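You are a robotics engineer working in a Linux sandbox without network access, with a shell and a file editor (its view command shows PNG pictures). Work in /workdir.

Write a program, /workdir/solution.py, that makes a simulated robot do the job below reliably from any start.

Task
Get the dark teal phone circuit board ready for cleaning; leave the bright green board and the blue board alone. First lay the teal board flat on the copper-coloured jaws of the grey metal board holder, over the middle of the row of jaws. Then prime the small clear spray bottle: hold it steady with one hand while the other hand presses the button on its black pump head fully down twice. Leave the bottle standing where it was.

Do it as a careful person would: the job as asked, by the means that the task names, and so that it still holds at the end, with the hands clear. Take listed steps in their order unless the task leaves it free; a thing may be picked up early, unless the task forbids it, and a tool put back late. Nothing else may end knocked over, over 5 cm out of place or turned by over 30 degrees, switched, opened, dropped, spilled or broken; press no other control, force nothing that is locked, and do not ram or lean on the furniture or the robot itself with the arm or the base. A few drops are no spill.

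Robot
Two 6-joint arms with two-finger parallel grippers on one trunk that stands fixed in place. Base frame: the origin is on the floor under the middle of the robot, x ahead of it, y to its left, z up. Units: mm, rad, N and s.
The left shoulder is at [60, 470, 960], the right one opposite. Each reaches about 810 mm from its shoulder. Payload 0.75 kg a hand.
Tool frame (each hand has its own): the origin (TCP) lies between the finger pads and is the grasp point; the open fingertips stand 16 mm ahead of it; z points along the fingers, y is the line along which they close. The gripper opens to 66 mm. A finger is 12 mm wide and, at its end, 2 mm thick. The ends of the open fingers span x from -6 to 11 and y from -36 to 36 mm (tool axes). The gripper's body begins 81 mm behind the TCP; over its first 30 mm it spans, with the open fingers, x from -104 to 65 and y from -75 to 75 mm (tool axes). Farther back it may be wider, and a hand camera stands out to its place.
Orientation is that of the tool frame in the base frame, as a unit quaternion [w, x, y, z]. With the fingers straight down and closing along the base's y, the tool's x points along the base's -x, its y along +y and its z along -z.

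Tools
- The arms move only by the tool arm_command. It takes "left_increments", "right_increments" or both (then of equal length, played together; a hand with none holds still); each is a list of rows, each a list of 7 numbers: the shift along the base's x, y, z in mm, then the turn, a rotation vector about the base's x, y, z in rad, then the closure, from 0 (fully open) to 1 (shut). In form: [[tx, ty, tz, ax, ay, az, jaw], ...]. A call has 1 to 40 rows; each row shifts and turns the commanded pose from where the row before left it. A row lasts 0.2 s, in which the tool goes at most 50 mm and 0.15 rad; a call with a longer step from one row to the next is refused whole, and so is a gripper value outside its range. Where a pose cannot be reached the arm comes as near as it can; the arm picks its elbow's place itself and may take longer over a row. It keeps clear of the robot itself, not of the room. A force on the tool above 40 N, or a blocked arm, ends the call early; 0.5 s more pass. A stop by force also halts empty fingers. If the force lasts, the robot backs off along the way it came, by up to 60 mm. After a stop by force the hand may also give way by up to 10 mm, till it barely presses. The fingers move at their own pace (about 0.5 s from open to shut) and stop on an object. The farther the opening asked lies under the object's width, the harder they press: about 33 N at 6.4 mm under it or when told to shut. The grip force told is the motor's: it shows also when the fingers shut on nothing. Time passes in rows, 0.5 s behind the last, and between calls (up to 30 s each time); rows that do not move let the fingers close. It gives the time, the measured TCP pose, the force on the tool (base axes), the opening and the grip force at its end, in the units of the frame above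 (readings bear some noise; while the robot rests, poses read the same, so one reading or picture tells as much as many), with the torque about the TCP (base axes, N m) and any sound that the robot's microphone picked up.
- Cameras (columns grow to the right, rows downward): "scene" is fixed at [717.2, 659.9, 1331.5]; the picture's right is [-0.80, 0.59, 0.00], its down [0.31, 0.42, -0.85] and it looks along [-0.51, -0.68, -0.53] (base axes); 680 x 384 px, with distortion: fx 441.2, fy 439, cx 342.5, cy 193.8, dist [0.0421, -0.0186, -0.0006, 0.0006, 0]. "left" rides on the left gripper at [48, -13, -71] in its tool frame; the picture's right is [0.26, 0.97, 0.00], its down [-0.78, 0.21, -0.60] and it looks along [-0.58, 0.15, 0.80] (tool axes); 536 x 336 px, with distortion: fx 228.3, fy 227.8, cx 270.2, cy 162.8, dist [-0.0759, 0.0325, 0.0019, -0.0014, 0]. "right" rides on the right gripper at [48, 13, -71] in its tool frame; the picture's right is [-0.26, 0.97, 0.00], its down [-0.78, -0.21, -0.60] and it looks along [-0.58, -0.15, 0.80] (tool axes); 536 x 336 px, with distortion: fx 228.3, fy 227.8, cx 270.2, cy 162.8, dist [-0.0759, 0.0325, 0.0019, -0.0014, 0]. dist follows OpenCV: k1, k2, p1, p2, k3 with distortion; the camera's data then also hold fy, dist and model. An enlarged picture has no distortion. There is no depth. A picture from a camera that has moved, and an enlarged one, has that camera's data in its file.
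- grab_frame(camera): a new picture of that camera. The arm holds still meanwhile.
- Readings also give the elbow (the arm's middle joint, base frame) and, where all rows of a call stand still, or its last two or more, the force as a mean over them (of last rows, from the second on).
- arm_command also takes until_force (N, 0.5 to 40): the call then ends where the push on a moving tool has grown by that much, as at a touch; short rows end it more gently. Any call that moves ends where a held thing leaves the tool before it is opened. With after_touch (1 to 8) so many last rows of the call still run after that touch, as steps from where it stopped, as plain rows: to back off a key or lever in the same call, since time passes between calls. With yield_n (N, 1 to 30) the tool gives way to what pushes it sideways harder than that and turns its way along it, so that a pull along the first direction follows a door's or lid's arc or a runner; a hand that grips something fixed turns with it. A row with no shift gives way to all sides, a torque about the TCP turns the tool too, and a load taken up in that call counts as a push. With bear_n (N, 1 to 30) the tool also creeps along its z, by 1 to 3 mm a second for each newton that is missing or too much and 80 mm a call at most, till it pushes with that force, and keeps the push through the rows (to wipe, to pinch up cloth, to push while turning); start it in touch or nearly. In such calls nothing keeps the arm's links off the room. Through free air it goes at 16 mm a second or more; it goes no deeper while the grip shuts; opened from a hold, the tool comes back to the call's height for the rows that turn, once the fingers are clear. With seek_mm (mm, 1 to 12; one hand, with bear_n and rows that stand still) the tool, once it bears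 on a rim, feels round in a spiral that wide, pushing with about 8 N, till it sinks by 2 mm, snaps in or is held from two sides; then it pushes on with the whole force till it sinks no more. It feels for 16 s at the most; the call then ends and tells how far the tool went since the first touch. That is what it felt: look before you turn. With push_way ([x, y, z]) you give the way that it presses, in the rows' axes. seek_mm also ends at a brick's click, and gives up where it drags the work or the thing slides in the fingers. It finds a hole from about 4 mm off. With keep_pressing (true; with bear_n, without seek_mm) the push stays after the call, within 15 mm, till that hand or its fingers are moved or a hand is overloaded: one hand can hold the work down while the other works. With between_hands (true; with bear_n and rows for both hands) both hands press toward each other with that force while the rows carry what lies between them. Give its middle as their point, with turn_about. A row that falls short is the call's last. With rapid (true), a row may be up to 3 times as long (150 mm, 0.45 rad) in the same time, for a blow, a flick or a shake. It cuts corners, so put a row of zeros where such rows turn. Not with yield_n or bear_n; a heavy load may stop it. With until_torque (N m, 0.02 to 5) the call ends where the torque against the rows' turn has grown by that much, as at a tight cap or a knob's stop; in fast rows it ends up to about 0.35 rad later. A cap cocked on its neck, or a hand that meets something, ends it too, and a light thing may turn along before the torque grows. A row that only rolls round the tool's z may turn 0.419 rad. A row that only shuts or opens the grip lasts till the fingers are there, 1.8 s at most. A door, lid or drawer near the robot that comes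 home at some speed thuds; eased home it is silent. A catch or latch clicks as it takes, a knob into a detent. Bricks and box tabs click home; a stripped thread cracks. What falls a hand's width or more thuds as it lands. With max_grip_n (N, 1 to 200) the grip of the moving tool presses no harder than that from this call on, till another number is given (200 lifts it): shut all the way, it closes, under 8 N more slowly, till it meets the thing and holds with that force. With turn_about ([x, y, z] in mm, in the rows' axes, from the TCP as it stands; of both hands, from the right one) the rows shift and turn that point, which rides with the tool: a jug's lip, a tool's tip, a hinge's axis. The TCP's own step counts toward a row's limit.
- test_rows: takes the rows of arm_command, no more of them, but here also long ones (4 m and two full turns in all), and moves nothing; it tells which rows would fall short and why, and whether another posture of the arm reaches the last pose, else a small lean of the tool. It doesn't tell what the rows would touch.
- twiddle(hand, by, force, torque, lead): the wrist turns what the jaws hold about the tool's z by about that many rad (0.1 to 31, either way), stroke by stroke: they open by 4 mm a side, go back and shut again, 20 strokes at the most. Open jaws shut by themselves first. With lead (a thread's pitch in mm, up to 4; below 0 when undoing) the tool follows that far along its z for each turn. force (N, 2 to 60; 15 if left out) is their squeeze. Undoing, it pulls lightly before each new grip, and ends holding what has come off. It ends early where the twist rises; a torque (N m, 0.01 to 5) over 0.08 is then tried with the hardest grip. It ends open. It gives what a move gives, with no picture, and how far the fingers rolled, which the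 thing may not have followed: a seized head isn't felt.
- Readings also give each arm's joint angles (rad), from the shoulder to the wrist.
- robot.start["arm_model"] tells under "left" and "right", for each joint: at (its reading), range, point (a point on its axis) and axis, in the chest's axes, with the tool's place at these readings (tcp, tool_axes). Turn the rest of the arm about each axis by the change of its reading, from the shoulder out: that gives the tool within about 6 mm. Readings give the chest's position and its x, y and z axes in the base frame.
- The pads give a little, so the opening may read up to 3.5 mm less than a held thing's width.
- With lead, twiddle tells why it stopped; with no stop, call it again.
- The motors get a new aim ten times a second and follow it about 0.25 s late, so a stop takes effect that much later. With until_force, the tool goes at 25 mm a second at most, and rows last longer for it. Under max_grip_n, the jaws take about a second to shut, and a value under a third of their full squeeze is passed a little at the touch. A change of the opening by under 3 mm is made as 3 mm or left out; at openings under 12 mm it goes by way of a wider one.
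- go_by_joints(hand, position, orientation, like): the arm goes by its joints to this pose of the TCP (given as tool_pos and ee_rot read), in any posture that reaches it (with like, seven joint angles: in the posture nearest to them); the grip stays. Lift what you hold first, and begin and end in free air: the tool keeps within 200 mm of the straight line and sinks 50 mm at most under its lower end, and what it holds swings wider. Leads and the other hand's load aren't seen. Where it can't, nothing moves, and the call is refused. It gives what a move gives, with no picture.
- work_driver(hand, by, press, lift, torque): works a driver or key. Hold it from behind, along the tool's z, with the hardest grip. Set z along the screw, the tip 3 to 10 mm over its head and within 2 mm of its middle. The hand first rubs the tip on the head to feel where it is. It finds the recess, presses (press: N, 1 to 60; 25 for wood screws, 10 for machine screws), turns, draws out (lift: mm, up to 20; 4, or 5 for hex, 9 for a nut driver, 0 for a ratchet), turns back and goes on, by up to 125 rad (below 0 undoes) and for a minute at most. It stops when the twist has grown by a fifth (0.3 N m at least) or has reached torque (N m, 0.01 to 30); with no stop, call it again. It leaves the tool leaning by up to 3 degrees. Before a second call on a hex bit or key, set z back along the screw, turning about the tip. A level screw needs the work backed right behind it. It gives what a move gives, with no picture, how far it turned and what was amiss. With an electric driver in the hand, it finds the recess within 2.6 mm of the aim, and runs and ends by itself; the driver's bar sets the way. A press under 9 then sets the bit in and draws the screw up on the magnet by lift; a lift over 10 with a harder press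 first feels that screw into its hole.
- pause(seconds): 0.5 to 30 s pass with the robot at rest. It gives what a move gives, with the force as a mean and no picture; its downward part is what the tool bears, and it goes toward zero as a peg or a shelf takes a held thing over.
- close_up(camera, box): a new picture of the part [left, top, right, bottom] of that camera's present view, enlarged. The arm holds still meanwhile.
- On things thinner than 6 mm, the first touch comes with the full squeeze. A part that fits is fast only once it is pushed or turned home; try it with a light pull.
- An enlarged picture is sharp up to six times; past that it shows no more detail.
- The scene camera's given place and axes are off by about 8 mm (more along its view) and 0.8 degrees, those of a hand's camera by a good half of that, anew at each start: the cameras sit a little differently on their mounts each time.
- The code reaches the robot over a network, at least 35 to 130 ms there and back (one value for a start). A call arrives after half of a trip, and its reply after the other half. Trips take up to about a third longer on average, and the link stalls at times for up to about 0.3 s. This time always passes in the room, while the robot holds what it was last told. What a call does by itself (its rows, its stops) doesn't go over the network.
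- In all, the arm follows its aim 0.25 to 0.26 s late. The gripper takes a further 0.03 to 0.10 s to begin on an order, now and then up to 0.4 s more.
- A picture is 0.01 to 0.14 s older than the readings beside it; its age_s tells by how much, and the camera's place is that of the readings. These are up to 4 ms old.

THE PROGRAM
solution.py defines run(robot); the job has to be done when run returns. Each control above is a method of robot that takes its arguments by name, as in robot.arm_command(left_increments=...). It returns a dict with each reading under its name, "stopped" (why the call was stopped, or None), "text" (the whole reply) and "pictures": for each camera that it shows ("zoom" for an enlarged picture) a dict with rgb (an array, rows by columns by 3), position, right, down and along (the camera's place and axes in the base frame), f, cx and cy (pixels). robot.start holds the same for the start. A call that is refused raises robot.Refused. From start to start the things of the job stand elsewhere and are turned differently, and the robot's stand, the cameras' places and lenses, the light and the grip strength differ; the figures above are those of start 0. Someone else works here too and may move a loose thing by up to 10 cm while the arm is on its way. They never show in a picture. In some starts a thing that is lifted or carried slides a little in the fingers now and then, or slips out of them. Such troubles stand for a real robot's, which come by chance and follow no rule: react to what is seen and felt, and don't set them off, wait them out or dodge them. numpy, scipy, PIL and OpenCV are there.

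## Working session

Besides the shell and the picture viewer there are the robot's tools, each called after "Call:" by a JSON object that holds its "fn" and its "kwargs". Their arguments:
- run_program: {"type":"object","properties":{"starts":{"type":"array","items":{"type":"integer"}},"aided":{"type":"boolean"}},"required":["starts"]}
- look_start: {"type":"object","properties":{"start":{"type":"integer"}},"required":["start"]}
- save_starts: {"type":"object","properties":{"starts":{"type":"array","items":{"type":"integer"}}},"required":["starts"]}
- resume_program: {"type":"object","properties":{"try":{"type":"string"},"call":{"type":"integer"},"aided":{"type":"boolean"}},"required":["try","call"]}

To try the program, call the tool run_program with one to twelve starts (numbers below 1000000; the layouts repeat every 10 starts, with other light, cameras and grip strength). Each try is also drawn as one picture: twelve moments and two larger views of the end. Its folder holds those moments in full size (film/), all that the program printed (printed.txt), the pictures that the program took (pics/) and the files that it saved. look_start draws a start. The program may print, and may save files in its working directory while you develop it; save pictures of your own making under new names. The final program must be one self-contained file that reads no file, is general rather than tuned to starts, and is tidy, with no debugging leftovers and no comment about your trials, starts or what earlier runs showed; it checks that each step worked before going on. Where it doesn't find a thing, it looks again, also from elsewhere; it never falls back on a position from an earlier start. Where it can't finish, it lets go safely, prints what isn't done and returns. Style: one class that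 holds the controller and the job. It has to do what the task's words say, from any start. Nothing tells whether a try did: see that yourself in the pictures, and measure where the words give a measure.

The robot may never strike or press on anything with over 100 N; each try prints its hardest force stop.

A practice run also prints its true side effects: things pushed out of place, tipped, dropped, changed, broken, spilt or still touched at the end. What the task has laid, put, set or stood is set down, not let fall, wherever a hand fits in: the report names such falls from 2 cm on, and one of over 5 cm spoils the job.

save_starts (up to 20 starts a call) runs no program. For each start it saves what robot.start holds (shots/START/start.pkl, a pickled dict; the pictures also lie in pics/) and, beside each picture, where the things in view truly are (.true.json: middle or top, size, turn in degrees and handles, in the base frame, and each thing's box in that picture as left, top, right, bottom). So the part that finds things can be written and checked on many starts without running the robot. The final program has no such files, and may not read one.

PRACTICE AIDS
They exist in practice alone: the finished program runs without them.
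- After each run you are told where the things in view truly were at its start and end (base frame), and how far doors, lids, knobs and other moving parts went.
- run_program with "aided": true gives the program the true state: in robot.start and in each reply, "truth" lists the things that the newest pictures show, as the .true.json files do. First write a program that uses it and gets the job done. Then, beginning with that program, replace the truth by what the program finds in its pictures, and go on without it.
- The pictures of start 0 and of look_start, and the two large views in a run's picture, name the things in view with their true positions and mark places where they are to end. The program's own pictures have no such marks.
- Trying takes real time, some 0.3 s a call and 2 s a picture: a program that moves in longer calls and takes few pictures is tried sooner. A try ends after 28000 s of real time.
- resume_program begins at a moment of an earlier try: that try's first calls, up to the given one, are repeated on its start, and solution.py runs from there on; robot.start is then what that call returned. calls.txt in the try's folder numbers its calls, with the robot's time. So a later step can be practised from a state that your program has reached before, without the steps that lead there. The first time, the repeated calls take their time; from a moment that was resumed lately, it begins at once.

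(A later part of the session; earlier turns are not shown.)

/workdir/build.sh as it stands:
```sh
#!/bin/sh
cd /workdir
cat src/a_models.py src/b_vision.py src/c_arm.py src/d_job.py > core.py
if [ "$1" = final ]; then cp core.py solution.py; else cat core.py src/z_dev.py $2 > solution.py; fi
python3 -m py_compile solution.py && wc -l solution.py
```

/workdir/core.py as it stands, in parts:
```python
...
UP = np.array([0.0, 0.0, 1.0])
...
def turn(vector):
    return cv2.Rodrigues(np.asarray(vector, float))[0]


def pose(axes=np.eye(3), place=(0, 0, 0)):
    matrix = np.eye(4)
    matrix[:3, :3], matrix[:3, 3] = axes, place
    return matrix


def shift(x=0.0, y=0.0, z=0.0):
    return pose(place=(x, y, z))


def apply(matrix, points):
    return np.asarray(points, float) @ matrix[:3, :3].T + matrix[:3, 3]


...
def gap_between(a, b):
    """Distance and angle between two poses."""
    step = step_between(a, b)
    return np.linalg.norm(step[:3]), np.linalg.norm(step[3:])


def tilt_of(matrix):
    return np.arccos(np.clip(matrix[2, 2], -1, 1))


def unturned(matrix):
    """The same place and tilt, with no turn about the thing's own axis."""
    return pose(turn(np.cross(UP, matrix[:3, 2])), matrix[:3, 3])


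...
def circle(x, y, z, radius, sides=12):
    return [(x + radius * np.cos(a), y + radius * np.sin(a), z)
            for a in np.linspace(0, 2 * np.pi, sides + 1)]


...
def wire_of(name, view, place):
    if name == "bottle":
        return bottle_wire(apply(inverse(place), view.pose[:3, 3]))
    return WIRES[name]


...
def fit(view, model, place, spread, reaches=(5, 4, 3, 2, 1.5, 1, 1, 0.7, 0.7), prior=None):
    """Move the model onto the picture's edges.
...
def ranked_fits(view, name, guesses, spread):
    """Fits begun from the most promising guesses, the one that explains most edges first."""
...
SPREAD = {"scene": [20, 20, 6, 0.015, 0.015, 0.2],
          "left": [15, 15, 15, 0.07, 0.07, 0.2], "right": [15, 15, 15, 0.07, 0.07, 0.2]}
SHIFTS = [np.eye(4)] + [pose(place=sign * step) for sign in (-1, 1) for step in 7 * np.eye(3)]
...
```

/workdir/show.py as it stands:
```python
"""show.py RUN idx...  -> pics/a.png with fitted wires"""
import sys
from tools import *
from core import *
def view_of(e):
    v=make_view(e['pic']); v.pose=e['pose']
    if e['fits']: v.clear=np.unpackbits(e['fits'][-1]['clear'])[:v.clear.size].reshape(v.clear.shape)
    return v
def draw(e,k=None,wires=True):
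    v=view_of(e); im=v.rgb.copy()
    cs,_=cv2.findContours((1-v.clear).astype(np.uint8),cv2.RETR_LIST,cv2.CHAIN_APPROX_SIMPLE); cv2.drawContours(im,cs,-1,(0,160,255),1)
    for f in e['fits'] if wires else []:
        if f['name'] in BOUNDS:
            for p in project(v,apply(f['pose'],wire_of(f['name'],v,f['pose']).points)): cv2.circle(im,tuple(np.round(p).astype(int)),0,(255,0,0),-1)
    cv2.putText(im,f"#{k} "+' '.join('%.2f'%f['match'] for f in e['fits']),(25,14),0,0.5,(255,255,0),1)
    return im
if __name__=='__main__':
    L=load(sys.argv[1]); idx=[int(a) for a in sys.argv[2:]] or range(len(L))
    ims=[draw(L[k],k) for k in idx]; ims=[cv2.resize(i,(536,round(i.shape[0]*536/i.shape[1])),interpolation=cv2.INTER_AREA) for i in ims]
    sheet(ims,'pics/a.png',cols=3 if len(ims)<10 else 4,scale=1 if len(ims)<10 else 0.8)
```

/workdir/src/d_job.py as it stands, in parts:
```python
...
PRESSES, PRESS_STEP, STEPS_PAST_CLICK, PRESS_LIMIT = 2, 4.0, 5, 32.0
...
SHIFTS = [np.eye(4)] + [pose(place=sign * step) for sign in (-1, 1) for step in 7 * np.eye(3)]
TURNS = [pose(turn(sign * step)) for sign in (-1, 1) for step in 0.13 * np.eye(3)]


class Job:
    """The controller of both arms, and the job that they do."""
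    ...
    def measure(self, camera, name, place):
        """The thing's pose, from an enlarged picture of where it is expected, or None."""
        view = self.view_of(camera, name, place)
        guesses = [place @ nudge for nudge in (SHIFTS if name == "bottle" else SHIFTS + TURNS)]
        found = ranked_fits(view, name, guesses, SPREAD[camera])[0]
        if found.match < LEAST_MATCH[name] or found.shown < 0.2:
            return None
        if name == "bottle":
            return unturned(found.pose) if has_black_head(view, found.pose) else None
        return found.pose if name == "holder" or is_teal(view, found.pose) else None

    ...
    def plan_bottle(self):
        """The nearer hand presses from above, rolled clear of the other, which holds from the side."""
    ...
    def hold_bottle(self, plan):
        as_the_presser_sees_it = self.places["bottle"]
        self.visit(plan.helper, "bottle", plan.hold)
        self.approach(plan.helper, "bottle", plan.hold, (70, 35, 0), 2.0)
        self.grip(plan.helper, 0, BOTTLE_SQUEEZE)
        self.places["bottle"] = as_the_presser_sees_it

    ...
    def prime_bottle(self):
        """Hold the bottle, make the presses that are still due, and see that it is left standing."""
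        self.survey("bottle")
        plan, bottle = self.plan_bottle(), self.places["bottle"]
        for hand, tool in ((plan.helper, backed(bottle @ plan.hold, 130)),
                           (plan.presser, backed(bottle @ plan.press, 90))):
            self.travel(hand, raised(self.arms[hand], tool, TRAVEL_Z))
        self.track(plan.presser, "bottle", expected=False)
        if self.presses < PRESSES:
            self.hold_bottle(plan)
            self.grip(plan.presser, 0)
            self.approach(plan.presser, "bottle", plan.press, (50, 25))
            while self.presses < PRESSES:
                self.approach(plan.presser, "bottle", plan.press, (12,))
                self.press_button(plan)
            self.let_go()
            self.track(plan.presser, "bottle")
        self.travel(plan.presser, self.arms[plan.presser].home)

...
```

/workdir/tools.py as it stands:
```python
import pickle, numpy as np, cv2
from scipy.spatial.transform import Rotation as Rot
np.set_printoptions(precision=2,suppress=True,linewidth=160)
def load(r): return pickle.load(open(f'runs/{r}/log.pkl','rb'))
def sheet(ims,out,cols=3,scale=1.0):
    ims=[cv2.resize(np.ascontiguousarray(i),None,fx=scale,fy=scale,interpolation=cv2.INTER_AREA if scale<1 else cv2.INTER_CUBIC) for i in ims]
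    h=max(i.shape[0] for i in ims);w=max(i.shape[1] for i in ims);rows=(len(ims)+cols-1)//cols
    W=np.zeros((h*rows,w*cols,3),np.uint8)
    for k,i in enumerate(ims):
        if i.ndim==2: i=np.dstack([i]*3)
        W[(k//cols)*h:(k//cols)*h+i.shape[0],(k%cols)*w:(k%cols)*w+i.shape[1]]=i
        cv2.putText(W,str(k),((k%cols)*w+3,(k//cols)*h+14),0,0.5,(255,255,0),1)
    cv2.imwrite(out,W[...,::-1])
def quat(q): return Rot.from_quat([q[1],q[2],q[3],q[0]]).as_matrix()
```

```bash
cd /workdir && n=$(grep -n "PRESS" runs/017_start49/notes.txt | head -1 | cut -d: -f1); sed -n "$((n-14)),\$p" runs/017_start49/notes.txt | cut -c1-150 | grep -v "^   c1[4-9][0-9].*rows \([4-9]\|1[0-9]\)" | head -90
```

```text
   c69 t116.8 left rows 3 at [ 423.5 -108.9  815.3] err [ 0.3  0.2 -3.2]/[0.1 0.2 0.4] F [ 0.2 -0.6 -7.5]
   c70 t117.9 left rows 3 at [ 422.7 -109.7  815.2] err [-0.5 -0.6 -3.3]/[-0.   0.4 -0.1] F [  6.  -10.8 -10.4]
  #31 left bottle n 7 match 0.71 shown 0.76 [ 420.  -106.7  742.9]/[-0.5  1.9  1. ] d [-1.2  4.4 -0.3]/[1.4 0.6 1. ]
 grip c72 left (0, 10.0) w 34.3 11.0 at [ 422.9 -109.6  815.3]
 grip c73 right (0,) w 0.0 17.4 at [ 409.4 -108.7  971.3]
   c74 t124.5 right rows 6 at [ 436.  -123.7  939.5] err [-1.5  0.8  1.5]/[0.4 0.2 0.1] F [13.7 15.5  0.9]
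  #32 right bottle n 7 match 0.61 shown 1.00 [ 452.9 -118.1  732.2]/[ 0.6 -6.7 -2.7] d [-6.6  3.6 -9. ]/[-0.7 -0.6 -2.7]
   c76 t126.3 right rows 4 at [ 427.9 -117.9  929.6] err [-1.6  0.9  0.7]/[-0.2 -0.2  0.2] F [3.9 2.9 6.6]
  #33 right bottle n 7 match 0.55 shown 1.00 [ 455.7 -115.2  732.8]/[-0.2 -8.1  4.8] d [4.3 0.8 0.7]/[-1.9 -2.1  4.6]
   c78 t128.2 right rows 4 at [ 431.  -116.7  904.2] err [-1.2 -2.  -0.1]/[ 0.2 -0.1 -0.2] F [0.8 2.5 4.8]
  #34 right bottle n 7 match 0.54 shown 0.94 [ 449.9 -107.8  735.4]/[ 2.4 -7.   1. ] d [-1.7  4.6  3. ]/[ 0.9 -1.   1. ]
   c80 t129.8 right rows 3 at [ 429.6 -111.3  891.8] err [-0.3  0.6 -2.3]/[-0.3  0.3 -0.2] F [-8.2 -8.7  1.5]
   c81 t131.0 right rows 3 at [ 429.9 -110.6  893.6] err [-0.   1.2 -0.5]/[-0.1  0.1  0.2] F [ 9.5  9.7 -3.4]
  #35 right bottle n 7 match 0.56 shown 0.94 [ 447.9 -104.1  736. ]/[ 3.4 -6.4  3.6] d [0.1 5.9 1. ]/[ 1.7 -0.5  3.7]
 PRESS top [ 430.6 -110.   882.8] elbow 1.31 lean 0
   c83 t132.6 right rows 3 at [ 430.3 -111.   887.8] err [-0.3 -0.9  2. ]/[ 0.3 -0.3 -0. ] F [2.7 2.6 6.6]
   c84 t133.8 right rows 3 at [ 431.6 -110.1  884.9] err [ 1.  -0.1 -0.9]/[ 0.1 -0.1 -0.2] F [-13.5 -14.8  -1.6]
   c85 t135.0 right rows 3 at [ 428.4 -111.5  881.3] err [-0.4  0.   0.7]/[ 0.2  0.  -0. ] F [3.2 4.2 5.2]
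   c86 t136.2 right rows 3 at [ 427.8 -112.6  877.9] err [-1.7 -1.   1.3]/[0.1 0.3 0. ] F [3.8 2.5 5.5]
   c87 t137.3 right rows 3 at [ 429.3 -111.8  873.7] err [-1.4 -1.3  0.9]/[-0.1  0.3  0. ] F [-0.1 -0.9  5.9]
   c88 t138.5 right rows 3 at [ 430.5 -110.4  873.2] err [-0.  -0.2  4.4]/[ 0.1 -0.   0. ] F [0.7 0.6 9.2]
   c89 t139.7 right rows 3 at [ 430.1 -111.   870.5] err [1.  0.4 5.9]/[ 0.6 -0.4 -0.1] F [ 3.   1.9 10. ]
   c90 t141.5 right rows 6 at [ 429.9 -110.8  893.1] err [ 0.6 -0.4 -1.7]/[-0.   0.2  0.1] F [-0.4 -2.1 -8. ]
 RECOVER RuntimeError: the button did not click home ['prime_bottle', 'press_button', 'press_button']
   c91 t143.1 right rows 5 at [ 427.7 -111.6  932.5] err [ 1.9  0.2 -0.4]/[-0.1 -0.1 -0.1] F [-1.3 -1.7 -9. ]
 grip c92 right (66.0,) w 66.0 0.0 at [ 427.7 -111.2  934.3]
 grip c93 left (66.0,) w 66.0 0.0 at [ 424.9 -108.5  815.5]
   c94 t149.1 left rows 12 at [364.  -13.3 855.7] err [ 1.2 -3.1 10.5]/[-0.5 -0.3  0.1] F [  8.6 -12.  -10.9]
   c95 t151.9 left rows 10 at [363.2 -10.7 954.2] err [-3.4 -3.4 -0.8]/[ 0.1  0.  -0.9] F [ -1.    1.6 -10.2]
   c96 t153.5 right rows 5 at [ 421.3 -112.   972.5] err [0.1 0.3 0.2]/[-0.1 -0.  -0.2] F [-0.3 -1.5 -9.4]
 calib #36 right match 0.96 [-2.9  8.6 -0.4]/[-0.1 -0.2  0.3]
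  #37 right bottle n 52 match 0.63 shown 1.00 [ 457.9 -118.2  738.7]/[ 2.4 -5.   5.5] d [0.5, 0.5, 0.5, 0.49, 0.47]
  #38 right bottle n 7 match 0.53 shown 1.00 [ 458.7 -117.9  738.3]/[ 2.3 -5.7  9.2] d [ 0.8  0.3 -0.4]/[-0.2 -0.8  3.7]
   c101 t166.6 left rows 9 at [431.2 -24.  866.9] err [1.1 3.4 0.8]/[0.3 0.4 0.6] F [-6.1  9.8  7.3]
  #39 left bottle n 52 match 0.75 shown 0.59 [ 418.3 -109.   743.8]/[-0.4  1.4 -1.1] d [0.53, 0.52, 0.49, 0.36, 0.33]
  #40 left bottle n 7 match 0.78 shown 0.59 [ 417.9 -107.8  743.9]/[-0.2  1.6  1.4] d [-0.4  1.2  0.1]/[0.2 0.2 2.5]
   c104 t173.3 left rows 8 at [381.5 -53.8 838. ] err [-1.7 -2.  -0.2]/[-0.1 -0.4 -0.1] F [-5.8 10.8  6.7]
  #41 left bottle n 7 match 0.76 shown 0.79 [ 422.8 -111.2  743. ]/[-1.7  0.5  0.8] d [ 4.9 -3.4 -0.9]/[-1.4 -1.1  0.8]
   c106 t175.3 left rows 5 at [403.6 -79.2 825.3] err [-0.8  1.1 -2.5]/[ 0.  -0.1  0.2] F [-9.2 13.7  7.6]
  #42 left bottle n 7 match 0.75 shown 0.78 [ 423.  -109.7  743.2]/[-1.2  0.7 -4.9] d [ 2.4 -1.5  0.2]/[-1.  -0.8 -4.9]
   c108 t177.3 left rows 5 at [ 424.5 -109.8  817.4] err [ 0.7 -1.8 -1.2]/[ 0.  -0.1 -0.3] F [-10.6  16.1   8.3]
   c109 t178.5 left rows 3 at [ 425.6 -108.6  815.9] err [ 1.8 -0.6 -2.7]/[0.1 0.2 0.3] F [ 11.2 -16.1 -11.2]
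   c110 t179.7 left rows 3 at [ 421.7 -108.   815.3] err [-2.1  0.  -3.3]/[ 0.4  0.  -0.3] F [ 10.8 -16.  -13. ]
  #43 left bottle n 7 match 0.71 shown 0.77 [ 423.1 -108.2  742.8]/[-1.   0.8 -1.1] d [ 1.8 -0.4 -0.5]/[-0.8 -0.7 -1.1]
 grip c112 left (0, 10.0) w 35.1 8.4 at [ 420.5 -109.1  817.4]
 grip c113 right (0,) w 0.0 16.8 at [ 421.3 -111.4  972.8]
   c114 t186.3 right rows 6 at [ 436.9 -126.8  935.1] err [-1.9 -1.5 -0.1]/[-0.3  0.2 -0. ] F [3.2 4.2 5.9]
  #44 right bottle n 7 match 0.40 shown 1.00 [ 450.  -121.2  751.8]/[ 5.1 -5.4  3.3] d [-8.8 -3.3 13.5]/[ 2.2 -0.1  3.4]
  #45 right bottle n 52 match 0.58 shown 1.00 [ 445.4 -120.2  730.5]/[-0.8 -3.9  4.3] d [0.47, 0.46, 0.46, 0.46, 0.45]
  #46 right bottle n 7 match 0.60 shown 1.00 [ 448.9 -119.6  731.1]/[-0.7 -6.1  7.1] d [3.5 0.6 0.6]/[ 0.1 -2.1  2.8]
   c118 t192.5 right rows 4 at [ 427.1 -116.6  927.3] err [ 0.5 -0.2 -0.6]/[ 0.4 -0.1  0. ] F [-13.  -15.7  -3.4]
  #47 right bottle n 7 match 0.57 shown 1.00 [ 451.9 -120.1  736. ]/[-1.9 -7.  -7.3] d [ 3.  -0.6  4.8]/[-1.2 -0.9 -7.4]
   c120 t194.3 right rows 4 at [ 430.4 -112.2  910.5] err [-0.4  0.6  2.9]/[ 0.3 -0.1 -0.1] F [-3.7 -5.3  2.5]
   c121 t195.5 right rows 3 at [ 430.9 -113.   907.2] err [ 0.1 -0.2 -0.4]/[-0.3 -0.2 -0.1] F [-1.6 -1.7  3.3]
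  #48 right bottle n 7 match 0.62 shown 0.96 [ 452.7 -112.8  738. ]/[ 0.3 -8.7  0.2] d [2.3 3.1 2.2]/[ 0.6 -2.6  0.3]
   c123 t197.0 right rows 3 at [ 427.5 -111.3  894.7] err [-1.6 -0.2 -1.5]/[-0.2  0.2 -0.1] F [-4.7 -5.6  0.7]
   c124 t198.2 right rows 3 at [ 429.8 -110.   896.6] err [0.7 1.1 0.4]/[ 0.1 -0.1  0.3] F [-11.4 -10.2  -3.7]
  #49 right bottle n 7 match 0.63 shown 0.95 [ 448.4 -106.3  736.6]/[ 2.2 -7.2 10.3] d [ 1.1  7.8 -0.7]/[ 1.9 -1.1 10.4]
 PRESS top [ 429.8 -109.8  883.3] elbow 1.28 lean 0
   c126 t199.8 right rows 3 at [ 429.4 -110.9  886.9] err [-0.4 -1.   0.6]/[ 0.  -0.1 -0.2] F [2.8 2.9 6.2]
   c127 t201.0 right rows 3 at [ 428.  -111.1  882.7] err [0.1 0.2 0.7]/[-0.  -0.1 -0.1] F [0.8 0.8 5.6]
   c128 t202.2 right rows 3 at [ 428.6 -109.9  881.9] err [0.4 1.7 3.9]/[ 0.3 -0.2  0.1] F [3.1 3.3 9.2]
   c129 t203.4 right rows 3 at [ 429.2 -109.4  881.2] err [1.3 3.6 7.2]/[ 0.9 -0.6 -0. ] F [ 8.1  7.3 13.4]
   c130 t204.6 right rows 3 at [ 428.8 -109.7  880. ] err [ 1.8  5.3 10. ]/[ 1.6 -1.  -0.1] F [11.7 12.5 15.2]
   ! 131 arm_command 205.7 None ['heard: click'] F [8.3, -13.7, -6.1] [11.1, 12.6, 17.0] at [421.1, -108.5, 817.0] [428.7, -109.7, 879.6]
   c131 t205.7 right rows 3 at [ 428.7 -109.7  879.6] err [ 2.2  7.  13.6]/[ 1.8 -1.3  0.1] F [11.1 12.6 17. ]
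   c132 t206.9 right rows 3 at [ 428.5 -109.8  878.9] err [ 2.5  8.7 16.9]/[ 2.4 -1.5  0. ] F [11.7 13.8 19.2]
   c133 t208.1 right rows 3 at [ 428.6 -110.3  878.2] err [ 2.9  9.8 20.1]/[ 2.9 -1.7 -0.1] F [ 4.5  5.  19.8]
   c134 t209.3 right rows 3 at [ 428.8 -110.2  877.9] err [ 3.5 11.1 23.7]/[ 3.  -2.1  0.1] F [ 5.7  6.9 22. ]
   c135 t210.5 right rows 3 at [ 429.1 -110.   877.9] err [ 4.4 12.6 27.7]/[ 3.4 -2.2  0.1] F [ 5.2  7.2 26.1]
   c136 t211.6 right rows 3 at [ 429.3 -109.5  878. ] err [ 5.5 14.6 31.7]/[ 4.1 -2.6  0.1] F [ 8.7 10.2 29. ]
   c137 t213.4 right rows 6 at [ 427.8 -107.5  895.3] err [-0.7  2.3  0.1]/[ 0.1 -0.1  0.3] F [-3.3 -2.4 -8.5]
   c138 t214.6 right rows 3 at [ 430.5 -111.6  895.1] err [ 2.  -1.8 -0.1]/[ 0.   0.1 -0.3] F [11.4 12.3 -3.1]
   c139 t215.8 right rows 3 at [ 428.8 -110.1  895.1] err [ 0.3 -0.3 -0.1]/[-0.3 -0.1 -0.1] F [10.7 10.6 -3.7]
  #50 right bottle n 7 match 0.60 shown 0.93 [ 447.1 -113.3  735.1]/[-1.8 -6.  -0.7] d [ 0.4 -0.5 -1.1]/[-1.5  0.1 -0.8]
 PRESS top [ 430.5 -107.1  882.1] elbow 1.28 lean 0
   c141 t217.4 right rows 3 at [ 429.3 -107.8  885.2] err [-1.2 -0.7  0.1]/[-0.1  0.1 -0.1] F [-6.5 -7.7  1.4]
   c142 t218.6 right rows 3 at [ 428.6 -107.6  882.5] err [-0.3  0.9  1.4]/[0.5 0.  0.2] F [ 0.5 -1.   5.9]
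   c143 t219.8 right rows 3 at [ 429.3 -106.8  882.4] err [0.  2.7 5.3]/[ 1.  -0.1  0. ] F [ 5.4  7.3 11.6]
   c144 t220.9 right rows 3 at [ 429.3 -106.9  881.2] err [0.3 4.5 8.1]/[ 1.7 -0.4  0.1] F [ 9.1 10.3 14.4]
   ! 145 arm_command 222.1 None ['heard: click'] F [9.0, -13.2, -6.4] [12.7, 14.9, 16.5] at [420.9, -108.6, 817.1] [429.3, -106.8, 880.1]
   c145 t222.1 right rows 3 at [ 429.3 -106.8  880.1] err [ 0.6  6.4 10.9]/[ 2.  -0.8 -0.1] F [12.7 14.9 16.5]
   c146 t223.3 right rows 3 at [ 429.4 -106.8  880. ] err [ 1.   8.3 14.8]/[ 2.5 -1.   0.1] F [ 1.7  5.9 15.9]
   c147 t224.5 right rows 3 at [ 428.8 -107.3  879.7] err [ 0.8  9.7 18.4]/[ 2.8 -1.3  0.3] F [12.5 14.7 20.4]
   c148 t225.7 right rows 3 at [ 428.8 -107.4  879.7] err [ 0.6 11.1 22.3]/[ 3.  -1.4  0.3] F [ 8.9 13.1 22.7]
   c149 t226.8 right rows 3 at [ 429.  -106.8  879.1] err [ 0.7 13.  25.6]/[ 3.6 -1.4  0.2] F [ 1.1  5.3 21.1]
   c150 t228.0 right rows 3 at [ 429.3 -106.5  879.2] err [ 1.1 15.3 29.5]/[ 4.2 -2.1  0.3] F [11.8 17.6 29.5]
 grip c153 right (66.0,) w 66.0 0.0 at [ 425.9 -104.9  933.5]
 grip c154 left (66.0,) w 65.8 0.0 at [ 422.  -108.   818.2]
  #51 right bottle n 7 match 0.36 shown 1.00 [ 452.6 -116.5  736.3]/[ 3.  -7.6 -0.9] d [ 5.1 -6.5  1.2]/[ 3.3 -1.4 -0.8]
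```

```bash
cd /workdir && grep -n "calib\|right bottle" runs/017_start49/notes.txt | head -8 | cut -c1-150; python3 show.py 017_start49 32 34 35 48 49 50 51 36
```

```text
9: calib #6 left match 0.98 [-1.2 -5.2  5.4]/[ 0.   0.4 -0.2]
62: calib #24 right match 0.75 [-3.   8.5 -0.6]/[-0.1 -0.1  0.2]
63:  #25 right bottle n 52 match 0.60 shown 1.00 [ 457.4 -121.9  743.8]/[ 1.4 -4.9  1. ] d [0.48, 0.48, 0.48, 0.48, 0.45]
64:  #26 right bottle n 7 match 0.52 shown 1.00 [ 459.5 -121.7  741.2]/[ 1.5 -6.  -0.3] d [ 2.   0.2 -2.6]/[ 0.1 -1.1 -1.3]
79:  #32 right bottle n 7 match 0.61 shown 1.00 [ 452.9 -118.1  732.2]/[ 0.6 -6.7 -2.7] d [-6.6  3.6 -9. ]/[-0.7 -0.6 -2.7]
81:  #33 right bottle n 7 match 0.55 shown 1.00 [ 455.7 -115.2  732.8]/[-0.2 -8.1  4.8] d [4.3 0.8 0.7]/[-1.9 -2.1  4.6]
83:  #34 right bottle n 7 match 0.54 shown 0.94 [ 449.9 -107.8  735.4]/[ 2.4 -7.   1. ] d [-1.7  4.6  3. ]/[ 0.9 -1.   1. ]
86:  #35 right bottle n 7 match 0.56 shown 0.94 [ 447.9 -104.1  736. ]/[ 3.4 -6.4  3.6] d [0.1 5.9 1. ]/[ 1.7 -0.5  3.7]
```

View /workdir/pics/a.png

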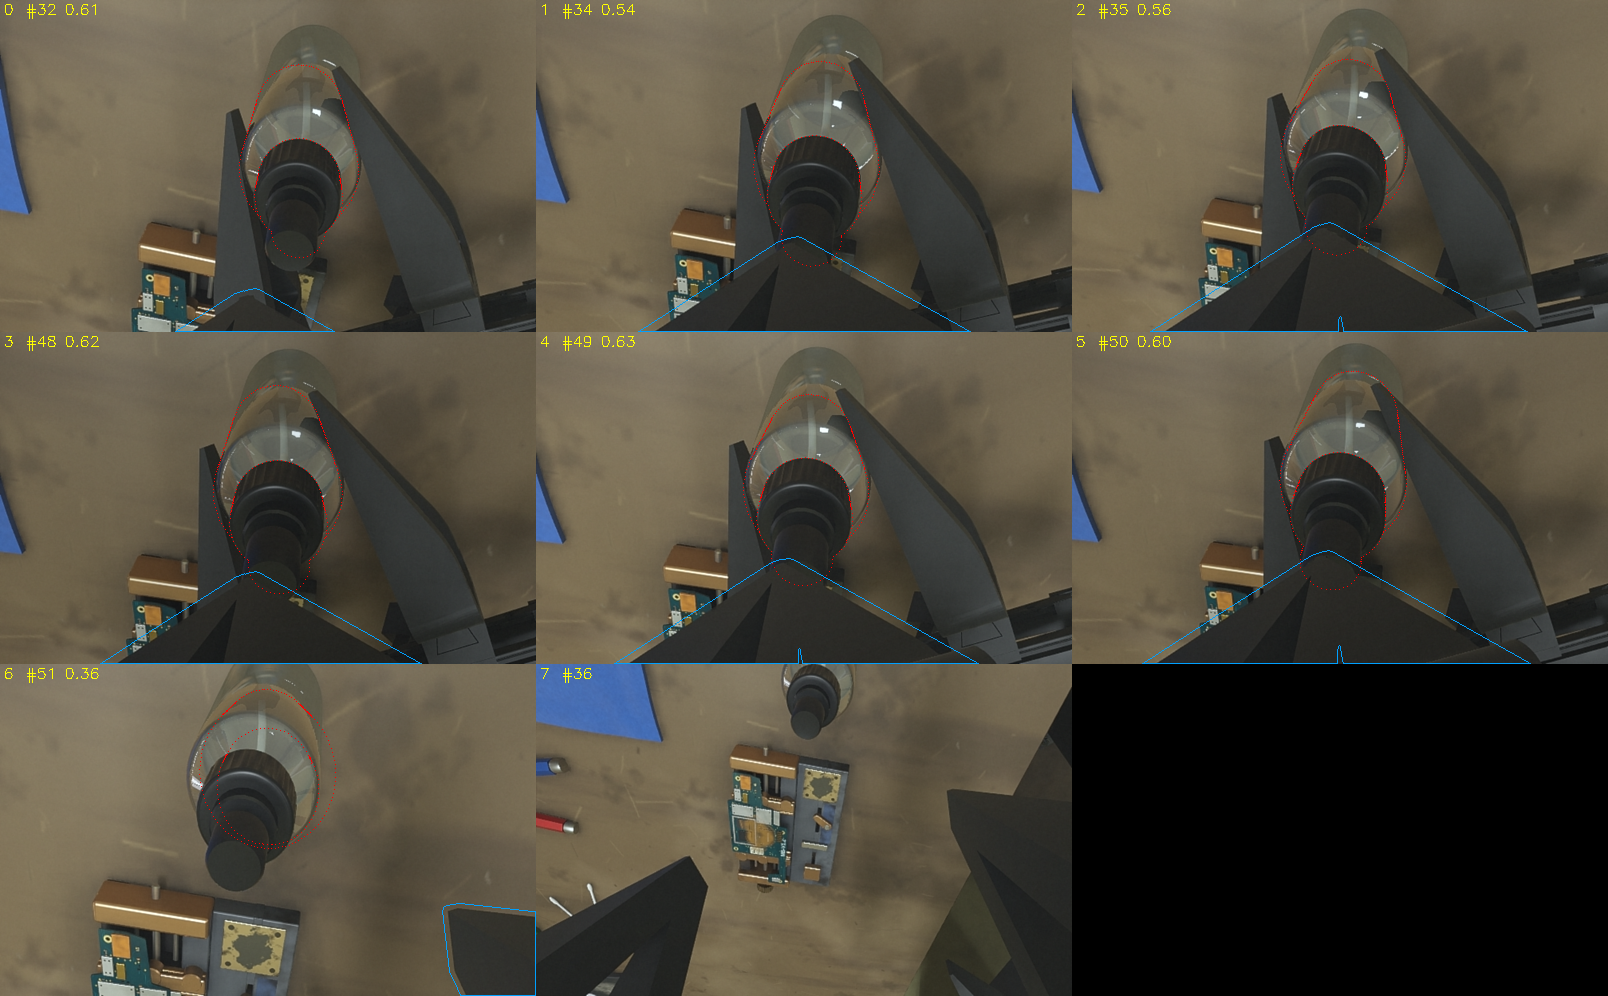

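```bash
cd /workdir && cat > dbg8.py <<'E'
import sys,glob,time
from show import *
from multiprocessing import Pool
np.set_printoptions(precision=1,suppress=True)
def tl(T): return np.degrees(np.cross(UP,T[:3,2]))[:2]
def one(run):
    L=load(run); out=[]
    for k,e in enumerate(L):
        for f in e['fits']:
            if f['name']!='bottle' or e['cam']=='scene': continue
            if e['pic'].get('dist') is not None and np.any(e['pic']['dist']): continue
            v=view_of(e); P=unturned(f['pose']); res=[]
            for a,b in product((-0.2,-0.1,0,0.1,0.2),repeat=2):
                for dz in (-7,0,7):
                    g=shift(*apply(P,[0,0,100+dz]))@pose(turn([a,b,0]))@shift(z=-100)
                    r=fit(v,wire_of('bottle',v,g),g,SPREAD['left'],(6,4,3,2)); res.append((r,g))
            res.sort(key=lambda p:-p[0].rank)
            best=max((fit(v,wire_of('bottle',v,r.pose),r.pose,SPREAD['left'],(3,2,1.5,1,1,.7,.7),g) for r,g in res[:8]),key=lambda r:r.rank)
            out.append('#%d %s m %.2f tilt %s -> m %.2f tilt %s  button d %s base %s'%(k,e['cam'][0],f['match'],tl(P),best.match,tl(best.pose),apply(best.pose-P,[0,0,132]),best.pose[:3,3]))
    return run,out
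if __name__=='__main__':
  with Pool(4) as Pl:
    for run,out in Pl.map(one,sys.argv[1:]):
        print(run); print('\n'.join('  '+o for o in out))
E
time python3 dbg8.py 017_start49 017_start40 017_start43 017_start46
```

```text
017_start49
  #26 r m 0.52 tilt [ 1.4 -6. ] -> m 0.85 tilt [-8.9 -5.7]  button d [ 0.9  7.1 -6. ] base [ 459.8 -138.4  736.8]
  #28 l m 0.76 tilt [-1.9  1.3] -> m 0.76 tilt [-2.   1.3]  button d [0. 0. 0.] base [ 419.  -111.9  743.1]
  #29 l m 0.75 tilt [-2.6  0.7] -> m 0.86 tilt [-0.3  2.2]  button d [-0.2  0.1 -0.3] base [ 417.  -107.1  742.5]
  #30 l m 0.72 tilt [-1.1  0.9] -> m 0.72 tilt [-1.1  0.9]  button d [0. 0. 0.] base [ 422.  -109.4  743.1]
  #31 l m 0.71 tilt [-0.6  1.8] -> m 0.72 tilt [-0.4  1.9]  button d [-0.1  0.1 -0.1] base [ 419.7 -106.3  742.8]
  #32 r m 0.61 tilt [ 0.4 -6.7] -> m 0.74 tilt [-9.2 -5.7]  button d [ 0.7  6.6 -3.3] base [ 451.4 -133.6  730.4]
  #33 r m 0.55 tilt [ 0.1 -8. ] -> m 0.69 tilt [-9.1 -5.9]  button d [ 1.4  6.1 -2.1] base [ 452.2 -130.3  731.8]
  #34 r m 0.54 tilt [ 2.5 -6.9] -> m 0.74 tilt [-8.6 -5.7]  button d [ 0.8  7.1 -1.2] base [ 447.9 -126.2  735.2]
  #35 r m 0.56 tilt [ 3.5 -6.3] -> m 0.76 tilt [-8.5 -5.8]  button d [ 0.4  7.7 -1.1] base [ 447.2 -124.1  736. ]
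  #38 r m 0.53 tilt [ 2.8 -5.4] -> m 0.87 tilt [-9.2 -5.6]  button d [ 0.8  8.5 -7.1] base [ 459.9 -137.1  732.8]
  #40 l m 0.78 tilt [-0.2  1.6] -> m 0.81 tilt [-0.2  1.6]  button d [0. 0. 0.] base [ 417.8 -107.7  743.9]
  #41 l m 0.76 tilt [-1.7  0.5] -> m 0.76 tilt [-1.9  0.3]  button d [-0.1  0.1 -0. ] base [ 423.1 -111.5  743. ]
  #42 l m 0.75 tilt [-1.2  0.8] -> m 0.76 tilt [-1.2  0.7]  button d [-0.1  0.  -0. ] base [ 423.1 -109.8  743.2]
  #43 l m 0.71 tilt [-1.   0.9] -> m 0.76 tilt [-0.4  1.9]  button d [-0.2  0.1 -0.2] base [ 420.4 -106.8  742.6]
  #44 r m 0.40 tilt [ 5.3 -5.2] -> m 0.44 tilt [15.4 -9.1]  button d [-3.3 -8.9  3.5] base [ 455.5 -106.8  760.7]
  #46 r m 0.60 tilt [-0.3 -6.1] -> m 0.74 tilt [-8.9 -6.7]  button d [-0.5  5.8 -2.8] base [ 449.7 -133.6  730.1]
  #47 r m 0.57 tilt [-2.3 -6.8] -> m 0.77 tilt [-8.5 -7.1]  button d [ 0.1  4.4 -2.7] base [ 452.5 -130.1  734.7]
  #48 r m 0.62 tilt [ 0.3 -8.7] -> m 0.76 tilt [-8.3 -7.1]  button d [ 1.2  5.8 -2. ] base [ 450.2 -126.9  736.8]
  #49 r m 0.63 tilt [ 2.8 -6.9] -> m 0.78 tilt [-8.2 -7.1]  button d [-0.1  7.2 -1.6] base [ 448.7 -124.6  736.2]
  #50 r m 0.60 tilt [-1.8 -5.9] -> m 0.76 tilt [-8.  -6.4]  button d [-0.3  3.7  0.1] base [ 447.8 -123.8  736.6]
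  #51 r m 0.36 tilt [ 2.9 -7.5] -> m 0.54 tilt [-4.4 -7.5]  button d [0.8 3.1 3.1] base [ 453.3 -130.3  739.6]
  #53 r m 0.63 tilt [-0.7 -5.1] -> m 0.84 tilt [-9.2 -5.7]  button d [ 0.5  6.3 -6.4] base [ 454.2 -130.1  732.5]
017_start40
  #26 r m 0.86 tilt [ 2.8 -0.6] -> m 0.85 tilt [ 2.4 -0.5]  button d [ 0.2  1.1 -1.2] base [480.  -34.1 740.3]
  #28 l m 0.73 tilt [0.9 3.8] -> m 0.74 tilt [1.8 4.7]  button d [-0.7  0.7 -0.2] base [480.8 -37.7 732.7]
  #29 l m 0.73 tilt [-0.7  1.7] -> m 0.75 tilt [-0.5  1.8]  button d [ 0.4 -0.3  0.1] base [490.8 -44.7 734.4]
  #30 l m 0.76 tilt [-0.3  3.2] -> m 0.77 tilt [1.2 4.1]  button d [-0.1  0.  -0.2] base [485.5 -41.9 736.3]
  #31 l m 0.71 tilt [0.1 2.5] -> m 0.72 tilt [0.7 3.7]  button d [ 0.1 -0.1 -0.2] base [485.5 -42.5 737.3]
  #32 r m 0.77 tilt [1.8 0. ] -> m 0.80 tilt [ 1.8 -0. ]  button d [-0.   0.  -0.3] base [480.6 -35.4 740.9]
  #33 r m 0.83 tilt [ 1.8 -0. ] -> m 0.83 tilt [1.8 0. ]  button d [ 0.   0.6 -1.3] base [480.6 -36.2 739.9]
  #34 r m 0.78 tilt [1.9 0. ] -> m 0.81 tilt [ 1.8 -0. ]  button d [-0.   0.3 -0.7] base [480.3 -37.4 741.9]
  #35 r m 0.80 tilt [1.9 0.1] -> m 0.81 tilt [1.7 0. ]  button d [-0.1  1.4 -2.6] base [481.  -35.9 739.7]
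  #36 r m 0.82 tilt [ 2.4 -0.6] -> m 0.83 tilt [ 2.4 -0.6]  button d [ 0.  -0.2  0.5] base [481.4 -34.4 740.3]
017_start43
  #35 r m 0.87 tilt [-1.3 -0.7] -> m 0.94 tilt [-1.3 -0.7]  button d [ 0.  -0.1  0.6] base [ 381.5 -103.6  737.5]
  #37 l m 0.79 tilt [4.3 0. ] -> m 0.78 tilt [4.3 0.1]  button d [ 0.1 -0.1  0. ] base [379.2 -97.  722.4]
  #38 l m 0.77 tilt [ 2.7 -0.5] -> m 0.76 tilt [ 2.7 -0.6]  button d [-0.  0. -0.] base [ 380.5 -102.3  724.5]
  #39 l m 0.79 tilt [ 3.9 -0.9] -> m 0.80 tilt [ 4.4 -0.4]  button d [ 0.2 -0.2  0. ] base [382.4 -99.1 727.4]
  #40 l m 0.67 tilt [ 4.4 -0.5] -> m 0.68 tilt [ 4.4 -0.5]  button d [0. 0. 0.] base [382.4 -97.8 729.5]
  #41 r m 0.74 tilt [-0.6 -1.6] -> m 0.81 tilt [-0.5 -1.5]  button d [ 0.  -0.2  0.3] base [ 381.6 -102.5  740. ]
  #42 r m 0.76 tilt [-0.7 -1.5] -> m 0.76 tilt [-0.7 -1.5]  button d [-0.   0.  -0.1] base [ 381.6 -102.   739.8]
  #43 r m 0.79 tilt [-0.7 -1.5] -> m 0.79 tilt [-0.7 -1.5]  button d [-0.  -0.1  0.2] base [ 381.5 -101.9  740.4]
  #44 r m 0.79 tilt [-1.1 -0.8] -> m 0.80 tilt [-1.  -0.9]  button d [ 0.  -0.1  0.2] base [ 380.3 -102.6  741.1]
  #45 r m 0.86 tilt [-1.2 -0.7] -> m 0.97 tilt [-1.1 -0.7]  button d [-0.  -0.2 -0.3] base [ 380.7 -103.6  739. ]
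017_start46
  #35 r m 0.92 tilt [-0.1 -2.4] -> m 0.96 tilt [-0.1 -2.4]  button d [-0.   0.1 -0.6] base [487.6 -94.3 739.2]
  #37 l m 0.77 tilt [ 1.4 -1.1] -> m 0.77 tilt [ 1.5 -1.1]  button d [ 0.1 -0.1  0. ] base [ 469.2 -111.9  734.1]
  #38 l m 0.68 tilt [ 1.3 -2.3] -> m 0.72 tilt [ 1.3 -2.2]  button d [ 0. -0.  0.] base [ 473.  -113.1  736.2]
  #39 l m 0.72 tilt [ 2.2 -1.7] -> m 0.74 tilt [ 2.8 -1. ]  button d [ 0.3 -0.3  0.1] base [ 473.3 -110.   738.2]
  #40 l m 0.72 tilt [ 2.6 -1.6] -> m 0.72 tilt [ 2.6 -1.6]  button d [ 0. -0.  0.] base [ 475.3 -108.5  738.4]
  #41 r m 0.82 tilt [ 1.9 -4.8] -> m 0.88 tilt [ 1.7 -4.8]  button d [-0.1  0.3 -0.2] base [486.  -94.9 740.8]
  #42 r m 0.72 tilt [ 1.7 -5.1] -> m 0.72 tilt [ 1.7 -5.2]  button d [-0.1  0.  -0.1] base [485.3 -93.8 737.9]
  #43 r m 0.83 tilt [ 1.7 -4.9] -> m 0.83 tilt [ 1.7 -4.9]  button d [-0.  -0.1  0.2] base [484.4 -94.8 741.3]
  #44 r m 0.64 tilt [ 1.9 -4.2] -> m 0.73 tilt [ 1.3 -3.8]  button d [ 0.  -0.9  2.9] base [483.4 -95.1 741.3]
  #45 r m 0.92 tilt [-0.2 -2.4] -> m 0.94 tilt [-0.1 -2.4]  button d [ 0.  -0.4  1.5] base [483.8 -95.7 739.2]
real	1m12.772s
user	1m57.236s
sys	0m0.289s
```

```bash
cd /workdir && cat > dbg9.py <<'E'
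import sys,time,os
os.environ['OMP_NUM_THREADS']='1'
from show import *
from multiprocessing import Pool
cv2.setNumThreads(1)
def ring(r,n,ph=0): return [shift(z=100)@pose(turn([r*np.cos(a),r*np.sin(a),0]))@shift(z=-100) for a in ph+np.arange(n)*2*np.pi/n]
SETS={'old':SHIFTS,'r8':SHIFTS+ring(.15,8),'r6+10':SHIFTS+ring(.1,6)+ring(.2,10),'r8z':SHIFTS+[shift(z=z)@t for t in ring(.15,8) for z in (-4,4)],'r6+10z':SHIFTS+[shift(z=z)@t for t in ring(.1,6)+ring(.2,10) for z in (-4,4)]}
def one(run):
    L=load(run); rng=np.random.default_rng(1); out=[]
    for k,e in enumerate(L):
        for f in e['fits']:
            if f['name']!='bottle' or e['cam']!='right': continue
            if e['pic'].get('dist') is not None and np.any(e['pic']['dist']): continue
            if k%2: continue
            v=view_of(e); P=unturned(f['pose'])
            ref=ranked_fits(v,'bottle',[P@n for n in SETS['r6+10z']],SPREAD['left'])[0]
            if ref.match<0.65: continue
            for t in range(3):
                a=rng.uniform(0,6.3); r=rng.uniform(0.08,0.2)
                g=shift(*rng.normal(0,3,3))@unturned(ref.pose)@ring(r,1,a)[0]; row=[]
                for s in SETS.values():
                    t0=time.time(); x=ranked_fits(v,'bottle',[g@n for n in s],SPREAD['left'])[0]
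                    row.append((np.linalg.norm(apply(x.pose-ref.pose,[0,0,132])[:2]),x.match,time.time()-t0))
                out.append(row)
    return out
with Pool(4) as Pl: R=np.array(sum(Pl.map(one,['017_start4%d'%i for i in (9,0,1,2,4,5,7,8)]),[]))
print(len(R))
for i,n in enumerate(SETS): 
    bad=R[:,i,0]>2.5; print(n,'bad',bad.sum(),'matches of bad',np.sort(R[bad,i,1]).round(2)[-6:],'good match p5 %.2f'%np.percentile(R[~bad,i,1],5),'time %.2f'%R[:,i,2].mean())
E
time python3 dbg9.py
```

```text
99
old bad 44 matches of bad [0.66 0.66 0.67 0.68 0.7  0.72] good match p5 0.51 time 0.63
r8 bad 16 matches of bad [0.62 0.66 0.66 0.69 0.7  0.72] good match p5 0.61 time 1.02
r6+10 bad 20 matches of bad [0.62 0.64 0.66 0.7  0.7  0.72] good match p5 0.66 time 1.43
r8z bad 15 matches of bad [0.61 0.62 0.66 0.66 0.7  0.86] good match p5 0.62 time 1.42
r6+10z bad 17 matches of bad [0.62 0.62 0.66 0.68 0.72 0.72] good match p5 0.68 time 2.19
real	3m25.765s
user	6m23.136s
sys	0m0.305s
```

```bash
cd /workdir && cat > dbg9.py <<'E'
import sys,time,os
os.environ['OMP_NUM_THREADS']='1'; os.environ['OPENBLAS_NUM_THREADS']='1'
from show import *
from multiprocessing import Pool
cv2.setNumThreads(1)
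def tilt(a,b): return shift(z=100)@pose(turn([a,b,0]))@shift(z=-100)
def ring(r,n,ph=0): return [tilt(r*np.cos(a),r*np.sin(a)) for a in ph+np.arange(n)*2*np.pi/n]
G=[tilt(a,b) for a,b in product((-.2,-.1,0,.1,.2),repeat=2)]
R8=SHIFTS+ring(.13,8)
SETS={'r8':[R8],'r8x2':[R8,R8],'g25':[SHIFTS+G],'g25,r8':[SHIFTS+G,R8]}
def multi(v,g,rounds):
    best=None
    for s in rounds:
        x=ranked_fits(v,'bottle',[(g if best is None else unturned(best.pose))@n for n in s],SPREAD['left'])[0]
        if best is None or x.rank>best.rank: best=x
    return best
def one(run):
    L=load(run); rng=np.random.default_rng(1); out=[]
    ks=[k for k,e in enumerate(L) if e['cam']=='right' and e['fits'] and not np.any(e['pic'].get('dist',0))]
    for k in (ks[0],ks[2]):
        e=L[k]; f=e['fits'][-1]; v=view_of(e)
        ref=multi(v,unturned(f['pose']),[SHIFTS+G,R8,R8])
        for t in range(4):
            g=shift(*rng.normal(0,3,3))@unturned(ref.pose)@ring(rng.uniform(0.08,0.2),1,rng.uniform(0,6.3))[0]; row=[]
            for s in SETS.values():
                t0=time.time(); x=multi(v,g,s)
                row.append((np.linalg.norm(apply(x.pose-ref.pose,[0,0,132])[:2]),x.match,time.time()-t0,k==ks[0],ref.match))
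            out.append(row)
    return out
with Pool(4) as Pl: R=np.array(sum(Pl.map(one,['017_start4%d'%i for i in range(10)],1),[]))
for first in (1,0):
  Q=R[R[:,0,3]==first]; print('first look' if first else 'close look',len(Q),'ref',np.unique(Q[:,0,4].round(2)))
  for i,n in enumerate(SETS): 
    bad=Q[:,i,0]>2.5; print(' ',n,'bad',bad.sum(),[(round(a,1),round(b,2),round(c,2)) for a,b,c in Q[bad][:,i][:,[0,1,4]].tolist()][:7],'time %.2f'%Q[:,i,2].mean())
E
time python3 dbg9.py
```

```text
first look 40 ref [0.82 0.86 0.89 0.9  0.94 0.96 0.97 0.99]
  r8 bad 0 [] time 0.96
  r8x2 bad 0 [] time 1.92
  g25 bad 1 [(2.6, 0.91, 0.86)] time 1.76
  g25,r8 bad 1 [(2.6, 0.91, 0.86)] time 2.71
close look 40 ref [0.69 0.7  0.73 0.76 0.77 0.81 0.82 0.92]
  r8 bad 18 [(5.0, 0.71, 0.81), (3.1, 0.62, 0.81), (5.0, 0.71, 0.81), (3.5, 0.67, 0.81), (4.7, 0.57, 0.81), (4.3, 0.69, 0.81), (4.7, 0.62, 0.76)] time 0.99
  r8x2 bad 3 [(5.0, 0.73, 0.81), (5.2, 0.71, 0.7), (5.2, 0.69, 0.7)] time 1.97
  g25 bad 13 [(3.1, 0.62, 0.81), (4.7, 0.57, 0.81), (4.3, 0.7, 0.81), (6.2, 0.67, 0.81), (4.7, 0.62, 0.76), (3.7, 0.63, 0.69), (5.2, 0.6, 0.69)] time 1.80
  g25,r8 bad 2 [(3.9, 0.66, 0.76), (5.2, 0.69, 0.7)] time 2.77
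real	3m7.315s
user	6m8.073s
sys	0m0.327s
```

```bash
cd /workdir && python3 - <<'E'
p='src/d_job.py'; s=open(p).read()
def rep(a,b,cnt=1):
    global s
    assert s.count(a)==cnt,(a,s.count(a)); s=s.replace(a,b)
rep('''TURNS = [pose(turn(sign * step)) for sign in (-1, 1) for step in 0.13 * np.eye(3)]
''','''TURNS = [pose(turn(sign * step)) for sign in (-1, 1) for step in 0.13 * np.eye(3)]
TILTS = [shift(z=100) @ pose(turn(axis)) @ shift(z=-100) for axis in circle(0, 0, 0, 0.13, 8)[1:]]
NUDGES = {"board": SHIFTS + TURNS, "holder": SHIFTS + TURNS, "bottle": SHIFTS + TILTS}
''')
rep('''        guesses = [place @ nudge for nudge in (SHIFTS if name == "bottle" else SHIFTS + TURNS)]
        found = ranked_fits(view, name, guesses, SPREAD[camera])[0]
''','''        found = ranked_fits(view, name, [place @ nudge for nudge in NUDGES[name]], SPREAD[camera])[0]
''')
rep('''        if self.presses < PRESSES:
            self.hold_bottle(plan)
''','''        if self.presses < PRESSES:
            plan = self.plan_bottle()
            self.hold_bottle(plan)
''')
open(p,'w').write(s)
E
./build.sh
cat > dbg10.py <<'E'
import sys,time,os
os.environ['OMP_NUM_THREADS']='1'; os.environ['OPENBLAS_NUM_THREADS']='1'
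from show import *
from multiprocessing import Pool
cv2.setNumThreads(1)
np.set_printoptions(precision=1,suppress=True)
def one(run):
    L=load(run); rng=np.random.default_rng(1); out=[]
    zoom=lambda e: not np.any(e['pic'].get('dist',0))
    e=[e for e in L if e['cam']=='scene' and zoom(e) and e['fits'][-1]['name']=='bottle'][0]; f=e['fits'][-1]
    x=ranked_fits(view_of(e),'bottle',[f['guess']@n for n in NUDGES['bottle']],SPREAD['scene'])[0]
    txt='%s scene bottle m %.2f->%.2f tilt %.1f head d %s'%(run,f['match'],x.match,np.degrees(tilt_of(x.pose)),apply(x.pose-f['pose'],[0,0,120]))
    for name in ('board','holder'):
        e=[e for e in L if e['cam']=='left' and zoom(e) and e['fits'] and e['fits'][-1]['name']==name][0]; f=e['fits'][-1]; v=view_of(e); r=[]
        for t in range(4):
            a=rng.uniform(0,6.3); g=shift(*rng.normal(0,2,3))@f['pose']@pose(turn(0.2*np.array([np.cos(a),np.sin(a),0])))
            x=ranked_fits(v,name,[g@n for n in NUDGES[name]],SPREAD['left'])[0]; d,an=gap_between(x.pose,f['pose']); r.append('%.0f/%.0f'%(d,np.degrees(an)))
        txt+=' | %s %s'%(name,' '.join(r))
    return txt
with Pool(4) as Pl: print('\n'.join(Pl.map(one,['017_start4%d'%i for i in range(10)],1)))
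E
python3 dbg10.py
```

```text
1148 solution.py
017_start40 scene bottle m 0.88->0.88 tilt 0.2 head d [0. 0. 0.] | board 0/0 0/0 0/0 0/0 | holder 0/0 0/0 0/0 0/0
017_start41 scene bottle m 0.86->0.86 tilt 0.4 head d [0. 0. 0.] | board 0/0 0/0 0/0 0/0 | holder 0/0 0/0 0/0 0/0
017_start42 scene bottle m 0.86->0.86 tilt 0.4 head d [0. 0. 0.] | board 0/0 0/0 0/0 0/0 | holder 0/0 0/0 0/0 0/0
017_start43 scene bottle m 0.88->0.88 tilt 0.4 head d [0. 0. 0.] | board 0/0 0/0 0/0 0/0 | holder 1/1 0/0 0/0 0/0
017_start44 scene bottle m 0.75->0.75 tilt 0.5 head d [0. 0. 0.] | board 0/0 0/0 0/0 0/0 | holder 1/1 0/0 0/0 0/0
017_start45 scene bottle m 0.78->0.78 tilt 0.6 head d [0. 0. 0.] | board 0/0 0/0 0/0 0/0 | holder 2/2 0/0 0/0 2/2
017_start46 scene bottle m 0.90->0.90 tilt 0.5 head d [0. 0. 0.] | board 0/0 0/0 0/0 0/0 | holder 2/2 0/0 0/0 2/2
017_start47 scene bottle m 0.88->0.88 tilt 0.6 head d [0. 0. 0.] | board 0/0 0/0 0/0 0/0 | holder 0/0 0/0 0/0 0/0
017_start48 scene bottle m 0.80->0.80 tilt 0.2 head d [0. 0. 0.] | board 0/0 0/0 0/0 0/0 | holder 0/0 0/1 0/0 0/0
017_start49 scene bottle m 0.87->0.87 tilt 0.4 head d [0. 0. 0.] | board 0/0 0/0 0/0 0/0 | holder 0/0 0/0 0/0 0/0
```

```bash
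cd /workdir && cat > scan.py <<'E'
import re,glob,sys,numpy as np
for f in sorted(glob.glob('runs/%s_start*/notes.txt'%sys.argv[1])):
    T=open(f).read(); L=T.split('\n')
    F=[np.linalg.norm(np.array(m.split(),float)) for m in re.findall(r'\] F \[(.*?)\]\n',T)]
    m=lambda c,n:min([float(x) for x in re.findall(r'%s %s n (?:7|13|15) match (\S+)'%(c,n),T)] or [9])
    cal=re.findall(r'calib #\d+ (\w)\w+ match (\S+)',T)
    seats=re.findall(r'SEAT True \[(.*?)\] tilt (\S+)',T)
    tips=[np.array(x.split(),float)[[2,5]].max() for x in re.findall(r'tips in board \[(.*?)\]',T)]
    P=[]
    for blk in T.split(' PRESS top')[1:]:
        top=float(blk.split(']')[0].split()[-1]); z=[];click=None
        for l in blk.split('\n')[1:]:
            if 'click' in l and '!' in l: click=len(z)
            g=re.match(r'\s+c\d+ t\S+ right rows (\d+) at \[(.*?)\].* F \[(.*?)\]',l)
            if g:
                if click is not None and len(z)>click+5 or (click is not None and int(g.group(1))>3): break
                z.append((float(g.group(2).split()[2]),float(g.group(3).split()[2])))
        P.append('-' if click is None else 'clk%.0fN+%.1f(%.1f)%.0fN'%(z[click][1],z[click][0]-z[-1][0],z[-3][0]-z[-1][0],z[-1][1]))
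    print(f[9:16],'Fmax %.0f'%max(F),'m b%.2f h%.2f l%.2f r%.2f'%(m('left','board'),m('left','holder'),m('left','bottle'),m('right','bottle')),''.join(a+b[1:] for a,b in cal),'tilt',[b for a,b in seats],'tip %.1f'%max(tips or [9]),' '.join(P),'e',re.findall(r'elbow (\S+)',T)[:1],'R',len(re.findall('RECOVER',T)))
E
python3 scan.py 017
```

```text
Traceback (most recent call last):
  File "/workdir/scan.py", line 4, in <module>
    F=[np.linalg.norm(np.array(m.split(),float)) for m in re.findall(r'\] F \[(.*?)\]\n',T)]
                      ~~~~~~~~^^^^^^^^^^^^^^^^^
ValueError: could not convert string to float: '-4.7,'
```

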